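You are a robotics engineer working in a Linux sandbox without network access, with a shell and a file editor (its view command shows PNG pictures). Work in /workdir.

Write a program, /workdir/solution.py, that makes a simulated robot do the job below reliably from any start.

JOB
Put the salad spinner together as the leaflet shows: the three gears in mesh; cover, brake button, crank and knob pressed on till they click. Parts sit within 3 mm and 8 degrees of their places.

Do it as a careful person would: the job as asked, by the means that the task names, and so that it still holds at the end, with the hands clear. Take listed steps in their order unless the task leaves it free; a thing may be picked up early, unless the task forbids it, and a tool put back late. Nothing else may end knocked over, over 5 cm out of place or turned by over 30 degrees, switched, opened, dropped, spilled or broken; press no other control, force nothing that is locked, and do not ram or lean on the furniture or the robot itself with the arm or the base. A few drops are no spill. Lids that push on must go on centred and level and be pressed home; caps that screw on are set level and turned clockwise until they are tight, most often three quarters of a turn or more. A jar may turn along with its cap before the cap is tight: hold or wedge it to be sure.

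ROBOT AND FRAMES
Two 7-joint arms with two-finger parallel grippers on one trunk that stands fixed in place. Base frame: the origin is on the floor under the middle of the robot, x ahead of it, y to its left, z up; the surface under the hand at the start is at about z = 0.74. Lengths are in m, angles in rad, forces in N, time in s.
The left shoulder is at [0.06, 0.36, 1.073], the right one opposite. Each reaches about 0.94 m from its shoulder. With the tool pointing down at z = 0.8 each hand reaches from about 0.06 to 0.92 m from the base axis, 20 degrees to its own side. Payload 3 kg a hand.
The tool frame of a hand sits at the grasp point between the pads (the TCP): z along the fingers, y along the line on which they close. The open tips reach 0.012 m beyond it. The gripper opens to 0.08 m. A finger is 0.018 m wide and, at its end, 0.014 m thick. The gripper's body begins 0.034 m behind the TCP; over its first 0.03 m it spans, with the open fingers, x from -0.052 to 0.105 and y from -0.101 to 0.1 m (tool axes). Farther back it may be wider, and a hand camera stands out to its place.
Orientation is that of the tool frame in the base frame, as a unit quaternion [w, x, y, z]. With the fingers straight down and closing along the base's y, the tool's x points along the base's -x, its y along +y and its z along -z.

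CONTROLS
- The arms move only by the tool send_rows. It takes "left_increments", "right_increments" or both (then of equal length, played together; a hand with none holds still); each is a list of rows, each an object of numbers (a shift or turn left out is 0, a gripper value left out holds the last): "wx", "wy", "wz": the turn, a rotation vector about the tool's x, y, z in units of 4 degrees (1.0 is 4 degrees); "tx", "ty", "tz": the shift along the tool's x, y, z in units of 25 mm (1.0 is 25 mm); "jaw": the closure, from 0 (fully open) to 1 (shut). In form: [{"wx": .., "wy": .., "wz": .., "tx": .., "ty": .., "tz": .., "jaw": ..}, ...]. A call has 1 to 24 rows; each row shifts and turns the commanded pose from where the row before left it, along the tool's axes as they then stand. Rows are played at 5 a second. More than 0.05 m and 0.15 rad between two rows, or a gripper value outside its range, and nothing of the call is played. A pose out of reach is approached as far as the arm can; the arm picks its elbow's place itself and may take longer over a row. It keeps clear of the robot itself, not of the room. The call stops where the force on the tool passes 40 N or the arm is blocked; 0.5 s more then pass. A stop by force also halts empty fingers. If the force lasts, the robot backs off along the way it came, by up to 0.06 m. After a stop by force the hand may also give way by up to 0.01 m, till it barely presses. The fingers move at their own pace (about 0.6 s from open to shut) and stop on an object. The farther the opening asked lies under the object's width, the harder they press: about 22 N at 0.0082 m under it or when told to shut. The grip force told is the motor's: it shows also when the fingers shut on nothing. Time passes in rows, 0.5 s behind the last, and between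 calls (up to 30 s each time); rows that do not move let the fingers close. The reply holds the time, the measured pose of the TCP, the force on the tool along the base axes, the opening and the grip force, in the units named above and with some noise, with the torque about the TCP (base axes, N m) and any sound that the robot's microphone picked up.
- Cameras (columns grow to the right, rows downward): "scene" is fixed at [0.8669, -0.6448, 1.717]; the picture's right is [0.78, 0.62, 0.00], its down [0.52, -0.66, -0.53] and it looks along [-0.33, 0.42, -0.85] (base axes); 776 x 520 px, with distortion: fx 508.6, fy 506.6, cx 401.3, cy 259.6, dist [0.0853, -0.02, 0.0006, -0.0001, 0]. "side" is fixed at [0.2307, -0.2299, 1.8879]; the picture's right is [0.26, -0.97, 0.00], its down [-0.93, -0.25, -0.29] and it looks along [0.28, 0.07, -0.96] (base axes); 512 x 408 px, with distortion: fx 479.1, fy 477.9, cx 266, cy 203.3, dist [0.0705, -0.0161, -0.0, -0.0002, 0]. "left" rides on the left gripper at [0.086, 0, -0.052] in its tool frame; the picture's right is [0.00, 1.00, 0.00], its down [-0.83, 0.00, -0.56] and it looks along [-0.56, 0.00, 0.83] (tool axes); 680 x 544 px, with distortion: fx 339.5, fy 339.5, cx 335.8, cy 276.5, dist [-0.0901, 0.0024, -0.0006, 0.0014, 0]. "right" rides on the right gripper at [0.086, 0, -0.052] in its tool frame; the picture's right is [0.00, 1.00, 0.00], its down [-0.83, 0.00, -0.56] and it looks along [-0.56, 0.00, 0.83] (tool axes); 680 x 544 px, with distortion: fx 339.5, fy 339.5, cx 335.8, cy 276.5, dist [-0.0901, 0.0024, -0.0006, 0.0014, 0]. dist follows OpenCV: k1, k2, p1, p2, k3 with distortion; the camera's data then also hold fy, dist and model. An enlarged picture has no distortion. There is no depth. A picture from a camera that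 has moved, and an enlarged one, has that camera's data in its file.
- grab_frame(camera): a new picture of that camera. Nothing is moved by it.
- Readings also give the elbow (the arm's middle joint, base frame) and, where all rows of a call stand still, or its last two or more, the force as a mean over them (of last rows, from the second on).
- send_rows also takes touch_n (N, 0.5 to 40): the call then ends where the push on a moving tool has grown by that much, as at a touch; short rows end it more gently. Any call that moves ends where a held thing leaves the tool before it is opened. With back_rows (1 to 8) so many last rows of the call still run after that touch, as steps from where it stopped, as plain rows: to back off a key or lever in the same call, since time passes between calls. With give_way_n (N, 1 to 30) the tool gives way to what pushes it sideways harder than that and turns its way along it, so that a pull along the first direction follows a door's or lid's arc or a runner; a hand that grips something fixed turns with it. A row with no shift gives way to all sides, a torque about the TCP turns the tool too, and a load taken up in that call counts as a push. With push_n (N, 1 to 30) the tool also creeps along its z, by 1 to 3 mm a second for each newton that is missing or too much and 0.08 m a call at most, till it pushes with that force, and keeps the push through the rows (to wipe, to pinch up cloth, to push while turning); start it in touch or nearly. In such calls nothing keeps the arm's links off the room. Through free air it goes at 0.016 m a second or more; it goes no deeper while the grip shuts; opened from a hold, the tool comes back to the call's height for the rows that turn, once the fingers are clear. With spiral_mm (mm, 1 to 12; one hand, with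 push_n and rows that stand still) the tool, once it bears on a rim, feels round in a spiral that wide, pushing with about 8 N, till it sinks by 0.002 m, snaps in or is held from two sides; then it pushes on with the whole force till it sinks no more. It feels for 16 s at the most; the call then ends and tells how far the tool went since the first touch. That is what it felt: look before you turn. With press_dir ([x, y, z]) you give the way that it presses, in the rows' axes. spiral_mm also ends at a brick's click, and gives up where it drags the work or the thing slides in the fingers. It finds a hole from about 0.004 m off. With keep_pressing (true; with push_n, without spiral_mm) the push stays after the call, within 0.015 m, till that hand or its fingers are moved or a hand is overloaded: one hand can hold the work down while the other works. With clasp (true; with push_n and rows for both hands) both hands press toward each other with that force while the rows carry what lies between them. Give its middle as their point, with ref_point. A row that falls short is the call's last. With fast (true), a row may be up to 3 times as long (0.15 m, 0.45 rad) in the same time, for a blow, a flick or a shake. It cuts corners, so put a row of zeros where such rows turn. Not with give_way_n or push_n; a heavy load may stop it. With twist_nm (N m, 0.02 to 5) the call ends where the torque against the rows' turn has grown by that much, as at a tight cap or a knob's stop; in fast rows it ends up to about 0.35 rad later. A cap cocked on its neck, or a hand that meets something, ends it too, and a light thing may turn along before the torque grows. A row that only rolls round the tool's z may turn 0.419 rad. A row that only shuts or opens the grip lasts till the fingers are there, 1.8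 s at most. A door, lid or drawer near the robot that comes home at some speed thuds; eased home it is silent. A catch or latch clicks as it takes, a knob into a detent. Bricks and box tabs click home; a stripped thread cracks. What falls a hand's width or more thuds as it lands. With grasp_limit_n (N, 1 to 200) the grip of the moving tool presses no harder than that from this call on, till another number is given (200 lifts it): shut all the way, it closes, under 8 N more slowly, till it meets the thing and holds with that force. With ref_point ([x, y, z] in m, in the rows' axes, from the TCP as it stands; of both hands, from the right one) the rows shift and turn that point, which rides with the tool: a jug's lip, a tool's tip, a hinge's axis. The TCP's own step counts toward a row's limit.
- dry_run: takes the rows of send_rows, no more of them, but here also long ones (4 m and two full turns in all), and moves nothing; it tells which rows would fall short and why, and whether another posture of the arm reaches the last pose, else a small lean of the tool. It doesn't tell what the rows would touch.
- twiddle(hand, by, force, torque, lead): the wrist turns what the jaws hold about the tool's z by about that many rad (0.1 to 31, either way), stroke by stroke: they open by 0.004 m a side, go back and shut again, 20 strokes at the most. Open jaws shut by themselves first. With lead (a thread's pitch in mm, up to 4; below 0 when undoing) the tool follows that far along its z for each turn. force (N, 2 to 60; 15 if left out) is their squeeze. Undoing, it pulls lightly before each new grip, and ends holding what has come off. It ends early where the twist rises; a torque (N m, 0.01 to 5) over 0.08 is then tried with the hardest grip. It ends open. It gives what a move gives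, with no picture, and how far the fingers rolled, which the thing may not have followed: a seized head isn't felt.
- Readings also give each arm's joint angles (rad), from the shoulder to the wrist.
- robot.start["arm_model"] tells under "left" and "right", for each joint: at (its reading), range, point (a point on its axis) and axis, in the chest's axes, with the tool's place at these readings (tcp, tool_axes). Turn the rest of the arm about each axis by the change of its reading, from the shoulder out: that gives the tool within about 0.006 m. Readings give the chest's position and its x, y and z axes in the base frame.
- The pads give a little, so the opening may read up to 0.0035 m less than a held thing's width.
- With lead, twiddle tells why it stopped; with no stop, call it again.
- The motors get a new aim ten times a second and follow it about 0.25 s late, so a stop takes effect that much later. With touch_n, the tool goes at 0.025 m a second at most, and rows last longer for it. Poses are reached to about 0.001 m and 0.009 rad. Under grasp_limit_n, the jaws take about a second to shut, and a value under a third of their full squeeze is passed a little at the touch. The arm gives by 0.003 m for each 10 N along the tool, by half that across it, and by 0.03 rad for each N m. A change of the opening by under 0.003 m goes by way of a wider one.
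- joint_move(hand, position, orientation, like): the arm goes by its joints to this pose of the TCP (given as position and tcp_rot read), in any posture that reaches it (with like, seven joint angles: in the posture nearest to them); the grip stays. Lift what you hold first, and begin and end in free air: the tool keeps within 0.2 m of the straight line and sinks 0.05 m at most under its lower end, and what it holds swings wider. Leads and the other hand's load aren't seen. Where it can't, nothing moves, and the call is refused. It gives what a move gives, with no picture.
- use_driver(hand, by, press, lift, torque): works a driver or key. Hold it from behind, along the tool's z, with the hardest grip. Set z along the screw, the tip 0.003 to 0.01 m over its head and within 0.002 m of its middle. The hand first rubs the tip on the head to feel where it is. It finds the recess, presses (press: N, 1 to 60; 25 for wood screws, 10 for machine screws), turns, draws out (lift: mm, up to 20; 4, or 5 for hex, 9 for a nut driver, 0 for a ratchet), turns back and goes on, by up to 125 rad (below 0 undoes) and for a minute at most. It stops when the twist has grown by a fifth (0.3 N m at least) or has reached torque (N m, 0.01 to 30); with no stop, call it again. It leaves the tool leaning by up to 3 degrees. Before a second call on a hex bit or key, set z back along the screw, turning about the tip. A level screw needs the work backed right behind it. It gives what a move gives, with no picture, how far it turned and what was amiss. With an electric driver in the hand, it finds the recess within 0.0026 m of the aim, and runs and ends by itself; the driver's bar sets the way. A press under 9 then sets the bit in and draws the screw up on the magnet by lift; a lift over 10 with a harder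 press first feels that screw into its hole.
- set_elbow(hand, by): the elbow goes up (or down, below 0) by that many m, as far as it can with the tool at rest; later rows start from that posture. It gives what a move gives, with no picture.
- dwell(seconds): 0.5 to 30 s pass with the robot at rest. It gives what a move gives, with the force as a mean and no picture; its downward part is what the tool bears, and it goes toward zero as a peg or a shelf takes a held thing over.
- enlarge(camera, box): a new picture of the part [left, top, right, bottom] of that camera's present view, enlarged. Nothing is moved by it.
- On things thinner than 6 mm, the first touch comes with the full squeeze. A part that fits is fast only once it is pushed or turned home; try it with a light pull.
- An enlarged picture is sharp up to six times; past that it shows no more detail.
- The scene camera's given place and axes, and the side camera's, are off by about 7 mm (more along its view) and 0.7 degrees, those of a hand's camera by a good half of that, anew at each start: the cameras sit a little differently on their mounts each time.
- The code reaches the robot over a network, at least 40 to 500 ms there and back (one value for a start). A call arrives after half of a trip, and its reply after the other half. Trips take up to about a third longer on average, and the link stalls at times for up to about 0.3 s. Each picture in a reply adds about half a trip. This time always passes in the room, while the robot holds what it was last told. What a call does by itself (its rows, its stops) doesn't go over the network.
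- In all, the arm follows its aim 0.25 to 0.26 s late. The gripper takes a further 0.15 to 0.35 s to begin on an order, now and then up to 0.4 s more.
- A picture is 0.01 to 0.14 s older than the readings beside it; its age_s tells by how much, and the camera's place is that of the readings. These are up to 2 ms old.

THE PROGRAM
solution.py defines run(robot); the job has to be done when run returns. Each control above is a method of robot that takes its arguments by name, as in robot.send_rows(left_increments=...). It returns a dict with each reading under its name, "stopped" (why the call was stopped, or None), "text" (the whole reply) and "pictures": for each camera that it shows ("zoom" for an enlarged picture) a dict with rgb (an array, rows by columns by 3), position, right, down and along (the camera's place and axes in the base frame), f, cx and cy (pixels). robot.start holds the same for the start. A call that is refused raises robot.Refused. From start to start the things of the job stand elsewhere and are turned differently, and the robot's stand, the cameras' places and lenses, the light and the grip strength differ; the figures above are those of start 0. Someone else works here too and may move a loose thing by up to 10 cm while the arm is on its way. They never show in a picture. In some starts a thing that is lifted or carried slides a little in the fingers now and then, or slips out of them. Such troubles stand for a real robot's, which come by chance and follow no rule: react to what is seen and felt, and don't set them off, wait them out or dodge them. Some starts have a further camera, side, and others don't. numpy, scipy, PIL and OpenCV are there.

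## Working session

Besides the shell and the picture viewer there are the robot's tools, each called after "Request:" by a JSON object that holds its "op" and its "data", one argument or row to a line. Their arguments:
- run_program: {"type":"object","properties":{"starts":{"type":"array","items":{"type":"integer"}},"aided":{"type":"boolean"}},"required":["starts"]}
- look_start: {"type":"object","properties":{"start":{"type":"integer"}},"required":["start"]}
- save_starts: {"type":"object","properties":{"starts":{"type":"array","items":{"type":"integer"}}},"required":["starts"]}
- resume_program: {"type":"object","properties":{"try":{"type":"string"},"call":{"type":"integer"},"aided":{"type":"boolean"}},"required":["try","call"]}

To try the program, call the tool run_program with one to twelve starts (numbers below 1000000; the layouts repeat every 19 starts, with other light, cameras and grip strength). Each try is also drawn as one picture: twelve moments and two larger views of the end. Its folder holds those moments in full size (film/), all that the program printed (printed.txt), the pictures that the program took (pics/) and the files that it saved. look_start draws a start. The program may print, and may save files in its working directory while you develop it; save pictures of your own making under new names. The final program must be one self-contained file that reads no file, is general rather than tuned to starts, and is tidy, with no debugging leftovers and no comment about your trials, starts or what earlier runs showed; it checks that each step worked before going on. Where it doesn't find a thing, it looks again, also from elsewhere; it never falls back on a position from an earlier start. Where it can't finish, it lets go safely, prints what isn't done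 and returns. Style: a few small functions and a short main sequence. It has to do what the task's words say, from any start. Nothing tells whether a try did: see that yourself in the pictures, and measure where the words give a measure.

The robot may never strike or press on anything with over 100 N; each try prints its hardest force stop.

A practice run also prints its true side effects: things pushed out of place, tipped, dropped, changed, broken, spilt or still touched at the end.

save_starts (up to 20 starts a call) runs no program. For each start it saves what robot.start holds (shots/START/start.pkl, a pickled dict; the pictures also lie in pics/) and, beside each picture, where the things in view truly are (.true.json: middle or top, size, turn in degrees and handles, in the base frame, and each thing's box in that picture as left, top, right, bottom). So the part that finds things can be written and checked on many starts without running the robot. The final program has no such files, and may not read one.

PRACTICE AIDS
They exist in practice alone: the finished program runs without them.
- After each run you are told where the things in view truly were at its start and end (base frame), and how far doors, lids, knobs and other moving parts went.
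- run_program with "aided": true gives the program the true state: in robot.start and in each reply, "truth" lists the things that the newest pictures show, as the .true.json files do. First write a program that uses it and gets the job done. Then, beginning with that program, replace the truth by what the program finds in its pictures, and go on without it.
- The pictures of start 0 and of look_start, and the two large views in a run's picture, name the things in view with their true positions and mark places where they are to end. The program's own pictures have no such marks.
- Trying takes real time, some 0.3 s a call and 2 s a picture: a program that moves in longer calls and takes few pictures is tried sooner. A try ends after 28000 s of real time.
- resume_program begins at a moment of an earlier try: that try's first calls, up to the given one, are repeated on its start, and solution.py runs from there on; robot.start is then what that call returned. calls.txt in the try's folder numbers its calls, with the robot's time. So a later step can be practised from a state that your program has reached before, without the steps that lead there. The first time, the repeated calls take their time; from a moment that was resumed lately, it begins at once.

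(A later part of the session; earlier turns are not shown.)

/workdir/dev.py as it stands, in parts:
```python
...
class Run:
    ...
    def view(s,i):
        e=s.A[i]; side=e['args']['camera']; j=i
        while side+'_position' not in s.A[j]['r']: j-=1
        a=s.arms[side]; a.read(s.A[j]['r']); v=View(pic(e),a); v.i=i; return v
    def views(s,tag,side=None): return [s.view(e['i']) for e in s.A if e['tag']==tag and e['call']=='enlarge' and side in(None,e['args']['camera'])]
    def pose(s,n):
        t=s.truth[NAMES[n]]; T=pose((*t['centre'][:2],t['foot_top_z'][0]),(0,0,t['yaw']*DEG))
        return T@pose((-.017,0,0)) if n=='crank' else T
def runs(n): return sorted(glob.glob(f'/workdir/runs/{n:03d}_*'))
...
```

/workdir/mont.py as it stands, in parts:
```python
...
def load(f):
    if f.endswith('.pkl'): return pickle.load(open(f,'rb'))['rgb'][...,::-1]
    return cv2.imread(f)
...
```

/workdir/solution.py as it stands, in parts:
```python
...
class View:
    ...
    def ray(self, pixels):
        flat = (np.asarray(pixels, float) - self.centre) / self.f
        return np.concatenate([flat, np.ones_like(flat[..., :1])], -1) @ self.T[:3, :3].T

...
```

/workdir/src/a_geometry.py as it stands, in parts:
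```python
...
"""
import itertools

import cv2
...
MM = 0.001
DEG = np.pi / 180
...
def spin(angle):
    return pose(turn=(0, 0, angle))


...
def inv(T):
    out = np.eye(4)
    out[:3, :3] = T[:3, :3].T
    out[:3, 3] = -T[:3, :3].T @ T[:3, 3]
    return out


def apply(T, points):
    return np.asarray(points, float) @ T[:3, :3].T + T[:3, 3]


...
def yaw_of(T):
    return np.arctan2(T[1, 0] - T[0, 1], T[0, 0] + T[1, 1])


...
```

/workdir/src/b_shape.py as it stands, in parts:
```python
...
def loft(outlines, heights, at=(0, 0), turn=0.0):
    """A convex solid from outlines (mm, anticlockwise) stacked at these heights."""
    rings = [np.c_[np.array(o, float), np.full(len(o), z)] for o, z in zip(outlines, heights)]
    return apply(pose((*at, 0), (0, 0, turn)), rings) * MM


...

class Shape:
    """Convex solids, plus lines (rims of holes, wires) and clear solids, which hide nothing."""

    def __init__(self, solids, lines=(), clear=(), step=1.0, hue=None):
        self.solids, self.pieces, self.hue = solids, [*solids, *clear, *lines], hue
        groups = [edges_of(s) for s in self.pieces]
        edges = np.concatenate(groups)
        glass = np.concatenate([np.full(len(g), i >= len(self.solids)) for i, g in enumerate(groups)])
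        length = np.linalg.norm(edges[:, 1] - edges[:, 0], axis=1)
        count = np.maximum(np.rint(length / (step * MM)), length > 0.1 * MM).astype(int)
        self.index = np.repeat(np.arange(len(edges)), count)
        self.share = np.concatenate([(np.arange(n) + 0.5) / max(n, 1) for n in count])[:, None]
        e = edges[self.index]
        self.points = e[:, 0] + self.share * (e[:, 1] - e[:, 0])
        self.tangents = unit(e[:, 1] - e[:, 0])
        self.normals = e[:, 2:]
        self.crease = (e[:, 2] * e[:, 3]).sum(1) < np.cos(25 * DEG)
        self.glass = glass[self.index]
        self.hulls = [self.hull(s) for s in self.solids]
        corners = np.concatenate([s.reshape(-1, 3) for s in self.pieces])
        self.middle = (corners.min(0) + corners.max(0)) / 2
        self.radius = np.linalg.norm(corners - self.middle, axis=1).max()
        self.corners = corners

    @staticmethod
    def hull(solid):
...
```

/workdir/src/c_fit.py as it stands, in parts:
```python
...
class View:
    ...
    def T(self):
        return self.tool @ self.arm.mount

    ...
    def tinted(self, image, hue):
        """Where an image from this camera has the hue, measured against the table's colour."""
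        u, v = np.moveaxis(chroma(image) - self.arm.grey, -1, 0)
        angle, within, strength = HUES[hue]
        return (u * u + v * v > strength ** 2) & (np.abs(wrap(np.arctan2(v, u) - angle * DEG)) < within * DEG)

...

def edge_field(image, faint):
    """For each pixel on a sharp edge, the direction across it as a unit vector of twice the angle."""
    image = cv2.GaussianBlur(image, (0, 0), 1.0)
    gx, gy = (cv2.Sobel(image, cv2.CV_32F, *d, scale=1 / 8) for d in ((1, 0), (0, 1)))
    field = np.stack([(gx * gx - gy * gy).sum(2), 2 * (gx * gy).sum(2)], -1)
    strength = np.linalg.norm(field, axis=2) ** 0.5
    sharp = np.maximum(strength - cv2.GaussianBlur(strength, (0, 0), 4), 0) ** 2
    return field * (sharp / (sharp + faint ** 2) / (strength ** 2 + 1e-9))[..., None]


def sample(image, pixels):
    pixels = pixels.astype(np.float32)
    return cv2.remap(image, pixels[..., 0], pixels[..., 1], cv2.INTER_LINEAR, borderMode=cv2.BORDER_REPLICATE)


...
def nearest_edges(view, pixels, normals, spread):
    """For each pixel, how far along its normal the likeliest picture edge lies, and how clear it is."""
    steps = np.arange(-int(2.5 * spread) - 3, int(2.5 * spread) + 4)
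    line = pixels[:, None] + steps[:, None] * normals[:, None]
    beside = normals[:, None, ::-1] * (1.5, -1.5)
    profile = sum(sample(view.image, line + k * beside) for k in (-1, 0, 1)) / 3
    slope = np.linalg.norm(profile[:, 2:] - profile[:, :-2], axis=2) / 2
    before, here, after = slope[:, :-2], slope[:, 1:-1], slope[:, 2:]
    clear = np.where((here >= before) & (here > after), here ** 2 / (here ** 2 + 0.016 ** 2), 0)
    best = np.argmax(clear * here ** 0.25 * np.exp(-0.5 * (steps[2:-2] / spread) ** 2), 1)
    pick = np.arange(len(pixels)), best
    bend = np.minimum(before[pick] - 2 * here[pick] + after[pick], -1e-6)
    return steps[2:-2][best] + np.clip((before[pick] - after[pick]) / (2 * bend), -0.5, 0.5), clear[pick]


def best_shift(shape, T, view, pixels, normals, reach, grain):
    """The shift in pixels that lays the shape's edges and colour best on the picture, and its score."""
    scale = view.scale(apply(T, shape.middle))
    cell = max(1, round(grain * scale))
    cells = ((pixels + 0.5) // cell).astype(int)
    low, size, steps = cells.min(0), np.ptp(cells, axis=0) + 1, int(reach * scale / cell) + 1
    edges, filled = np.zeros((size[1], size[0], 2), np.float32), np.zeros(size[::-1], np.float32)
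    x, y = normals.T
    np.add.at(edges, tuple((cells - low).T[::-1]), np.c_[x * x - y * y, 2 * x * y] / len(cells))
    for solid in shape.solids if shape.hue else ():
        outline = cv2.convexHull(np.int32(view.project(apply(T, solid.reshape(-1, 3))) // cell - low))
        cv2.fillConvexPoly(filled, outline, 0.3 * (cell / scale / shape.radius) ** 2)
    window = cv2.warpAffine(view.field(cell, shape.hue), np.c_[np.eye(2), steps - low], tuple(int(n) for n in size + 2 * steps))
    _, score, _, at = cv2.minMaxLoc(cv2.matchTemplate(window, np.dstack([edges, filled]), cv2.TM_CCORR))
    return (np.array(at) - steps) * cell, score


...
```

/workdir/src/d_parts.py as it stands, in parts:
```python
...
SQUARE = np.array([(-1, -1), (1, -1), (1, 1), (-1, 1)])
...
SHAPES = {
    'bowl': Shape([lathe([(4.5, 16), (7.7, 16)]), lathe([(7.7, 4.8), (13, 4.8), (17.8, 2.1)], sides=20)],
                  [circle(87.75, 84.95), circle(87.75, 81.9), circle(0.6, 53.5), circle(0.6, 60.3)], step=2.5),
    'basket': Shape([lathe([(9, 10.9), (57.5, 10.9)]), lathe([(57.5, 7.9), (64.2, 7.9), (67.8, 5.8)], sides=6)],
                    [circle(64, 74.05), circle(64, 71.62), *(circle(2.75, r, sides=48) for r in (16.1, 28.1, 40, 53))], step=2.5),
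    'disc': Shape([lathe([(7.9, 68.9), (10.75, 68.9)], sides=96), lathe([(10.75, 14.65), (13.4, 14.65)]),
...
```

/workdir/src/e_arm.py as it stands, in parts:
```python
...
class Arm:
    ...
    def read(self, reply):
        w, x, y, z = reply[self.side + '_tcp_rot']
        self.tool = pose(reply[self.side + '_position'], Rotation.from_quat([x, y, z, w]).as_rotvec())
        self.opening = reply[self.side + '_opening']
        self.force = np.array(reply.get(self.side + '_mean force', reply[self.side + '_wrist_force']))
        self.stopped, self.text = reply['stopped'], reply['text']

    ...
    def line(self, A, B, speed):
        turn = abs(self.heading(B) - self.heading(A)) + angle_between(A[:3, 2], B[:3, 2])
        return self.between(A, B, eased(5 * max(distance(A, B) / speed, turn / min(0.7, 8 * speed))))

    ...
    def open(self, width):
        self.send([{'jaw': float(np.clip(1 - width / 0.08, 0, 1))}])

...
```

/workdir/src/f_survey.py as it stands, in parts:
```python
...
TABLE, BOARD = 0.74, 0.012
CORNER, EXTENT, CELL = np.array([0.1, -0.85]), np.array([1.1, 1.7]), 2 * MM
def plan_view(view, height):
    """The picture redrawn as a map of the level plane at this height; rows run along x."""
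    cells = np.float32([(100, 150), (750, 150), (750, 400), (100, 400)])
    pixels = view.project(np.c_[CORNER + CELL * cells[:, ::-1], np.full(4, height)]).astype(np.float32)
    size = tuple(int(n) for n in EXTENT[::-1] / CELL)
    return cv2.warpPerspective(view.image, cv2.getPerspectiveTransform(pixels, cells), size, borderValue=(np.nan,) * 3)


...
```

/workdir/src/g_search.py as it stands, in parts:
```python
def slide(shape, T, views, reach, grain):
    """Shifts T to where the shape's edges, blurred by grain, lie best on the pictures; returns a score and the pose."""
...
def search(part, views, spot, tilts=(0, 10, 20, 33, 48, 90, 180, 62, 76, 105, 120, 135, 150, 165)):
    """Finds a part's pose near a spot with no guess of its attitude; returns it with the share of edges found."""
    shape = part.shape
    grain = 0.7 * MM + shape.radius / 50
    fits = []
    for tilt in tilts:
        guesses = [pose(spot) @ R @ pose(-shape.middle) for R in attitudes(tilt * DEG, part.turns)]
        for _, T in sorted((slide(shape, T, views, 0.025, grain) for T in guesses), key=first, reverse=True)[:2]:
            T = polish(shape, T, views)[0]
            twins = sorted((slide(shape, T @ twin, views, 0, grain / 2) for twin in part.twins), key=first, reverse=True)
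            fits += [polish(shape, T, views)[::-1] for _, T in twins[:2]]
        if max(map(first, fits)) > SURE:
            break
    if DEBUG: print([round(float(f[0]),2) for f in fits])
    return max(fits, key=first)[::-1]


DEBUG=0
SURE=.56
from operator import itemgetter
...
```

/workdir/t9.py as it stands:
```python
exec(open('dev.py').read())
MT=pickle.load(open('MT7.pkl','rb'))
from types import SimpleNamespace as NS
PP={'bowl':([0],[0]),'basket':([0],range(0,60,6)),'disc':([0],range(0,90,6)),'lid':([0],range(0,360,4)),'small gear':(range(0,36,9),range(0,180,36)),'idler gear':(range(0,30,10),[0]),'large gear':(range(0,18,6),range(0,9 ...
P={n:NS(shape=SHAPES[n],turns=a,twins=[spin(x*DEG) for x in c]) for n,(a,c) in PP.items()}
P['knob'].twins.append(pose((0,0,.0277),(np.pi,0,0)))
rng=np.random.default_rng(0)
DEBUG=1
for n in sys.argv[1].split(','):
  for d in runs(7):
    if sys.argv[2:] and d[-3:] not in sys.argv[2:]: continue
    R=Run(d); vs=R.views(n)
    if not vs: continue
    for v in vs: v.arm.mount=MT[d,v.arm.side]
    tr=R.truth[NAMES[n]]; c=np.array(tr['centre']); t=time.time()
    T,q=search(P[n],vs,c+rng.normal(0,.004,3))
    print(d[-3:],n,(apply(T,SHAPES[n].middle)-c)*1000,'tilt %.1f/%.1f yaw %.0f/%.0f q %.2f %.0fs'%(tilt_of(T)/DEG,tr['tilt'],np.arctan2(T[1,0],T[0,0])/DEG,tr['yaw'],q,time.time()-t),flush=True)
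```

```bash
cd /workdir && python3 - <<'E'
p='src/c_fit.py'; s=open(p).read()
s=s.replace('''    clear = np.where((here >= before) & (here > after), here ** 2 / (here ** 2 + 0.016 ** 2), 0)
''','''    along = np.maximum((sample(view.edges, line[:, 2:-2]) * doubled(normals)[:, None]).sum(2), 0)
    clear = np.where((here >= before) & (here > after), along ** 3, 0)
''')
s=s.replace('''    x, y = normals.T
    np.add.at(edges, tuple((cells - low).T[::-1]), np.c_[x * x - y * y, 2 * x * y] / len(cells))''','''    np.add.at(edges, tuple((cells - low).T[::-1]), doubled(normals) / len(cells))''')
s=s.replace('''def edge_field(image, faint):''','''def doubled(vectors):
    """Plane vectors with their angles doubled, so that opposite ones agree."""
    x, y = vectors[..., 0], vectors[..., 1]
    return np.stack([x * x - y * y, 2 * x * y], -1)


def edge_field(image, faint):''')
s=s.replace('''    gx, gy = (cv2.Sobel(image, cv2.CV_32F, *d, scale=1 / 8) for d in ((1, 0), (0, 1)))
    field = np.stack([(gx * gx - gy * gy).sum(2), 2 * (gx * gy).sum(2)], -1)
''','''    field = doubled(np.stack([cv2.Sobel(image, cv2.CV_32F, *d, scale=1 / 8) for d in ((1, 0), (0, 1))], -1)).sum(2)
''')
open(p,'w').write(s)
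p='src/g_search.py'; s=open(p).read()
s=s.replace("SURE=.56","SURE=.7").replace("print([round(float(f[0]),2) for f in fits])","print(sorted({round(float(f[0]),2) for f in fits})[::-1][:8])")
open(p,'w').write(s)
E
(python3 t9.py 'knob,button,basket,small gear,idler gear' > v/o1.txt & python3 t9.py 'large gear,crank,cover' 192 198 199 200 201 204 > v/o2.txt; wait); cat v/o1.txt v/o2.txt | paste - - | awk -F'\t' '{print $2,$1}' | sed 's/\[[^]]*\] tilt//; s/yaw//' | cut -c1-150
```

```text
190 knob  1.0/0.0  -68/38 q 0.71 9s [0.71, 0.7, 0.69, 0.51, 0.5, 0.49, 0.42, 0.41]
191 knob  90.7/90.0  -106/-99 q 0.49 9s [0.49, 0.35, 0.34, 0.33, 0.32, 0.31, 0.3, 0.28]
192 knob  0.5/0.0  -98/-125 q 0.67 9s [0.67, 0.66, 0.49, 0.48, 0.42, 0.41, 0.37, 0.32]
194 knob  0.1/0.0  -1/55 q 0.66 9s [0.66, 0.47, 0.46, 0.4, 0.39, 0.38, 0.33, 0.32]
198 knob  0.9/0.0  2/127 q 0.61 9s [0.61, 0.6, 0.45, 0.44, 0.43, 0.42, 0.41, 0.39]
199 knob  1.2/0.0  -79/125 q 0.67 9s [0.67, 0.66, 0.65, 0.46, 0.45, 0.44, 0.42, 0.41]
200 knob  89.9/90.0  92/-89 q 0.48 9s [0.48, 0.47, 0.36, 0.35, 0.34, 0.33, 0.32, 0.31]
201 knob  0.9/0.0  -5/-118 q 0.67 8s [0.67, 0.66, 0.5, 0.49, 0.44, 0.43, 0.39, 0.38]
202 knob  0.5/0.0  -0/-90 q 0.73 0s [0.73, 0.49]
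204 knob  0.7/0.0  -3/-108 q 0.67 9s [0.67, 0.66, 0.53, 0.52, 0.51, 0.41, 0.4, 0.39]
205 knob  0.9/0.0  2/12 q 0.73 0s [0.73, 0.52]
207 knob  1.2/0.0  3/87 q 0.69 8s [0.69, 0.68, 0.44, 0.43, 0.39, 0.38, 0.35, 0.34]
201 button  52.6/52.0  -24/80 q 0.72 2s [0.72, 0.4, 0.27, 0.26, 0.25, 0.23]
194 basket  9.6/10.0  44/-165 q 0.41 14s [0.41, 0.4, 0.23, 0.22, 0.21, 0.18, 0.16, 0.15]
199 basket  10.6/12.0  36/-151 q 0.26 15s [0.26, 0.18, 0.17, 0.15, 0.14, 0.13, 0.12, 0.11]
200 basket  166.7/11.0  -134/-90 q 0.20 15s [0.2, 0.18, 0.17, 0.16, 0.15, 0.14, 0.13, 0.12]
202 basket  8.3/7.0  45/31 q 0.41 16s [0.41, 0.38, 0.36, 0.35, 0.21, 0.2, 0.19, 0.18]
200 small gear  54.7/54.0  110/-70 q 0.65 27s [0.65, 0.64, 0.62, 0.61, 0.59, 0.22, 0.21, 0.2]
190 idler gear  132.1/48.0  136/-156 q 0.64 20s [0.64, 0.63, 0.21, 0.2, 0.17, 0.15]
191 idler gear  39.6/39.0  -2/22 q 0.48 19s [0.48, 0.18, 0.17, 0.16, 0.14, 0.13]
201 idler gear  28.4/28.0  11/-108 q 0.62 17s [0.62, 0.18, 0.17, 0.16, 0.13, 0.12, 0.11]
192 large gear  20.1/20.0  65/64 q 0.57 33s [0.57, 0.56, 0.55, 0.53, 0.2, 0.18, 0.17, 0.16]
198 large gear  30.1/30.0  75/168 q 0.57 33s [0.57, 0.54, 0.53, 0.52, 0.51, 0.22, 0.2, 0.18]
199 large gear  16.2/16.0  1/-89 q 0.53 33s [0.53, 0.51, 0.49, 0.29, 0.17, 0.15, 0.14, 0.13]
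200 large gear  15.8/16.0  10/-170 q 0.49 32s [0.49, 0.48, 0.46, 0.21, 0.2, 0.18, 0.17, 0.16]
201 crank  16.1/16.0  166/166 q 0.77 1s [0.77]
204 crank  13.3/13.0  171/172 q 0.72 1s [0.72, 0.31]
192 cover  10.4/11.0  179/179 q 0.59 33s [0.59, 0.51, 0.49, 0.28, 0.26, 0.22, 0.21, 0.2]
198 cover  7.7/8.0  102/102 q 0.48 36s [0.48, 0.4, 0.33, 0.29, 0.28, 0.27, 0.23, 0.22]
199 cover  8.4/8.0  -78/-78 q 0.59 34s [0.59, 0.52, 0.51, 0.49, 0.46, 0.4, 0.38, 0.33]
200 cover  8.4/8.0  -11/-10 q 0.53 34s [0.53, 0.44, 0.42, 0.24, 0.23, 0.22, 0.21, 0.2]
204 cover  8.4/9.0  -18/-18 q 0.52 31s [0.52, 0.51, 0.47, 0.46, 0.29, 0.27, 0.25, 0.24]
```

```bash
cd /workdir
python3 - <<'E'
p='src/b_shape.py'; s=open(p).read()
s=s.replace('''class Shape:''','''def surface(solid, step):
    """Points all over a solid's faces (or along a line), at most a step apart."""
    def filled(a, b):
        return np.linspace(a, b, 2 + int(np.linalg.norm(a - b, axis=-1).max() / step))
    rings = np.array([filled(a, b) for a, b in [(solid, np.roll(solid, -1, 1))]][0]).swapaxes(0, 1)
    if len(solid) > 1:
        rings = [0 * rings[0] + solid[0].mean(0), *rings, 0 * rings[0] + solid[-1].mean(0)]
        rings = np.concatenate([filled(a, b) for a, b in zip(rings, rings[1:])])
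    points = rings.reshape(-1, 3)
    return points[np.unique(np.rint(points / step * 1.4), axis=0, return_index=True)[1]]


class Shape:''').replace("    rings = np.array([filled(a, b) for a, b in [(solid, np.roll(solid, -1, 1))]][0]).swapaxes(0, 1)\n","    rings = filled(solid, np.roll(solid, -1, 1)).swapaxes(0, 1)\n")
s=s.replace('''        self.corners = corners

''','''        self.step = step * MM

    @functools.cached_property
    def cloud(self):
        return np.concatenate([surface(piece, self.step) for piece in self.pieces])

''')
open(p,'w').write(s)
p='src/a_geometry.py'; s=open(p).read()
s=s.replace("import itertools\n","import functools\nimport itertools\nfrom dataclasses import dataclass\nfrom operator import itemgetter\n")
open(p,'w').write(s)
p='src/d_parts.py'; s=open(p).read()
s=s.replace("(16.1, 28.1, 40, 53)","(16.1, 25.7, 28.1, 37.6, 40, 50.6, 53)").replace("r, sides=48) for r","r, sides=32) for r").replace("53))], step=2.5)","53))], step=4)")
open(p,'w').write(s)
p='src/f_survey.py'; s=open(p).read()
s+='''def boards(views):
    """Blocks for the wooden boards that the parts lie on."""
    plans = [plan_view(view, TABLE + BOARD) for view in views]
    votes = sum(view.tinted(plan, 'wood') * 1.0 for view, plan in zip(views, plans))
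    wood = np.uint8(votes > 0.5 * sum(np.isfinite(plan[..., 0]) * 1.0 for plan in plans))
    outlines = cv2.findContours(cv2.morphologyEx(wood, cv2.MORPH_OPEN, np.ones((9, 9))), cv2.RETR_EXTERNAL, cv2.CHAIN_APPROX_SIMPLE)[0]
    return [CORNER + CELL * cv2.boxPoints(cv2.minAreaRect(o))[:, ::-1] for o in outlines if 0.02 < cv2.contourArea(o) * CELL ** 2 < 0.1]


def printed_points(views):
    """Points of any printed or patterned surface that two of the pictures share."""
    sift = cv2.SIFT_create(contrastThreshold=0.02)
    found = [(view, *sift.detectAndCompute(view.rgb, None)) for view in views]
    points = []
    for (a, keys_a, codes_a), (b, keys_b, codes_b) in itertools.combinations(found, 2):
        for best, second in cv2.BFMatcher().knnMatch(codes_a, codes_b, k=2):
            if best.distance < 0.8 * second.distance:
                rays = np.array([a.ray(keys_a[best.queryIdx].pt), -b.ray(keys_b[best.trainIdx].pt)])
                depths, miss, *_ = np.linalg.lstsq(rays.T, b.T[:3, 3] - a.T[:3, 3], rcond=0.05)
                if miss.size and miss[0] < 0.015 ** 2:
                    points.append(a.T[:3, 3] + depths[0] * rays[0])
    return np.reshape(points, (-1, 3))


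LEAFLET = Shape([loft([SQUARE * (96, 210) + (96, 0), SQUARE * (2, 210) + (155, 0)], (0, 265))], step=3)


def leaflet_pose(views):
    """The pose of the leaflet, from the slanted plane that most printed points lie in; None if there is none."""
    points = printed_points(views)
    points = points[np.abs(points[:, 2] - TABLE - 0.15) < 0.125] - (0, 0, TABLE)
    best = np.zeros((0, 3)), 0
    for yaw in np.arange(-45, 45) * DEG:
        feet = apply(spin(-yaw), points) - np.outer(points[:, 2], (np.tan(30 * DEG), 0, 1))
        near = np.abs(feet[:, :1] - feet[:, 0]) < 6 * MM
        if near.sum(1).max(initial=0) > len(best[0]):
            best = feet[near[near.sum(1).argmax()]], yaw
    feet, yaw = best
    if len(feet) < 15:
        return None
    low, high = np.percentile(feet[:, 1], (3, 97))
    guesses = [spin(yaw) @ pose((np.median(feet[:, 0]), y, TABLE)) for y in np.linspace(high - 0.21, low + 0.21, 20)]
    return max(guesses, key=lambda T: sum(slide(LEAFLET, T, [view], 8 * MM, 4 * MM)[0] for view in views))


'''
open(p,'w').write(s)
E
cat > t13.py <<'E'
exec(open('dev.py').read())
MT=pickle.load(open('MT7.pkl','rb'))
for d in runs(7):
    R=Run(d); vs=R.views('survey'); s=d[-3:]
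    TB=[t for t in R.A[0]['r']['truth'] if t['name']=='prep board']
    for cal in (0,1):
        if cal:
            for v in vs: v.arm.mount=MT[d,v.arm.side]
        t=time.time(); T=leaflet_pose(vs)
        if 'spinner leaflet' in R.truth and T is not None:
            E=inv(R.pose('leaflet')@spin(np.pi/2)@pose((-.099,0,0)))@T; s+=' leaf %.0f %.0f %.1f |'%(E[0,3]*1e3,E[1,3]*1e3,yaw_of(E)/DEG)
        else: s+=f' {T is None} |'
    for b in boards(vs):
        t=min(TB,key=lambda t:np.linalg.norm(b.mean(0)-t['centre'][:2])); B=apply(inv(pose(t['centre'],(0,0,t['yaw']*DEG))),np.c_[b,[.746]*4])[:,:2]*1000
        s+=' '+str(np.round(np.abs(B)-(168,131)).astype(int).T.ravel())
    print(s)
t=time.time(); print({n:len(s.cloud) for n,s in SHAPES.items()},len(LEAFLET.cloud),time.time()-t)
E
python3 t13.py
```

```text
190 leaf 7 4 0.0 | leaf 1 1 -1.0 | [304 508 510 301 316 296 456 476] [ 0  0  0  1  0  1  1 -1] [-1 -2 -1 -1 -2  2  2 -1]
191 leaf -1 -4 1.0 | leaf 1 -2 -1.0 | [ 87 399 399  87 291 291 447 447] [ 1 -1 -1  1  1  1 -1 -1] [-1 -1 -1 -1 -3  1  1 -3]
192 leaf -5 6 -0.0 | leaf 1 -7 -0.0 | [-1 -1 -1 -1  1  1 -3 -3] [1 3 3 1 0 1 0 0] [210 -90 -93 213 171 147  87 111] [ 280  385  529  423  158  206 -104 -109] [311 -59 -59 311 203 203  45  45] [ 84 344 424 165 186 224  63 101]
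194 leaf 3 -9 0.0 | leaf 1 5 1.0 | [-162 -164  138  136  374  259  263  378] [314 257 260 311 275 250 363 388] [145 499 499 145 245 245 391 391] [-1 -1 -1 -1  1  1 -1 -1] [ 1 -3 -3  1  3  3 -3 -3]
198 leaf 1 -3 0.0 | leaf 0 4 0.0 | [362 361  41  42 327 229 233 331] [-3 -1 -1 -3  1  1 -3 -3] [ 3 -3 -3  3  1  1 -3 -3]
199 leaf -6 53 1.0 | leaf 0 60 0.0 | [-3 -1 -1 -3  1  1 -5 -5] [-1 -3 -3 -1  3  3 -1 -1]
200 leaf 3 -12 0.0 | leaf 1 -6 0.0 | [-1 -1 -1 -1  1  1 -3 -3] [ 1 -1 -1  1  1  1 -3 -3]
201 leaf 2 -10 0.0 | leaf -1 -3 -1.0 | [ 0  0  3  3 -2  4  4 -2] [ 1 -3 -3  1  3  3 -3 -3]
202 leaf 5 2 -1.0 | leaf 1 -1 -1.0 | [ 370 -144 -147  372  430  440  587  578] [ 1  0  1  0 -2 -1  1  2] [ 0  1 -1  0  1  0  1  0] [ 378 -165 -168  376  124  143   81   62]
204 leaf -9 1 -1.0 | leaf -1 0 0.0 | [ 1 -1 -1  1 -1 -1 -3 -3] [ 1 -1  1 -1 -6  4  1 -3] [239 -29 -29 239 203 203  95  95] [ 261 -141 -141  261  251  251   71   71]
205 leaf -5 4 0.0 | leaf -0 2 0.0 | [-3 -3  1  1 -3  1  1 -3] [-1 -1 -1 -1  1  1 -3 -3]
207 leaf -2 -8 1.0 | leaf -0 -8 0.0 | [ 0  0  2 -2 -1  2 -3  0] [-1 -1 -3 -3 -3  1  1 -3]
{'bowl': 1540, 'basket': 1246, 'disc': 22584, 'lid': 19247, 'small gear': 5081, 'idler gear': 6702, 'large gear': 11462, 'cover': 11442, 'button': 4568, 'crank': 7062, 'knob': 6062} 53975 0.23204517364501953
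```

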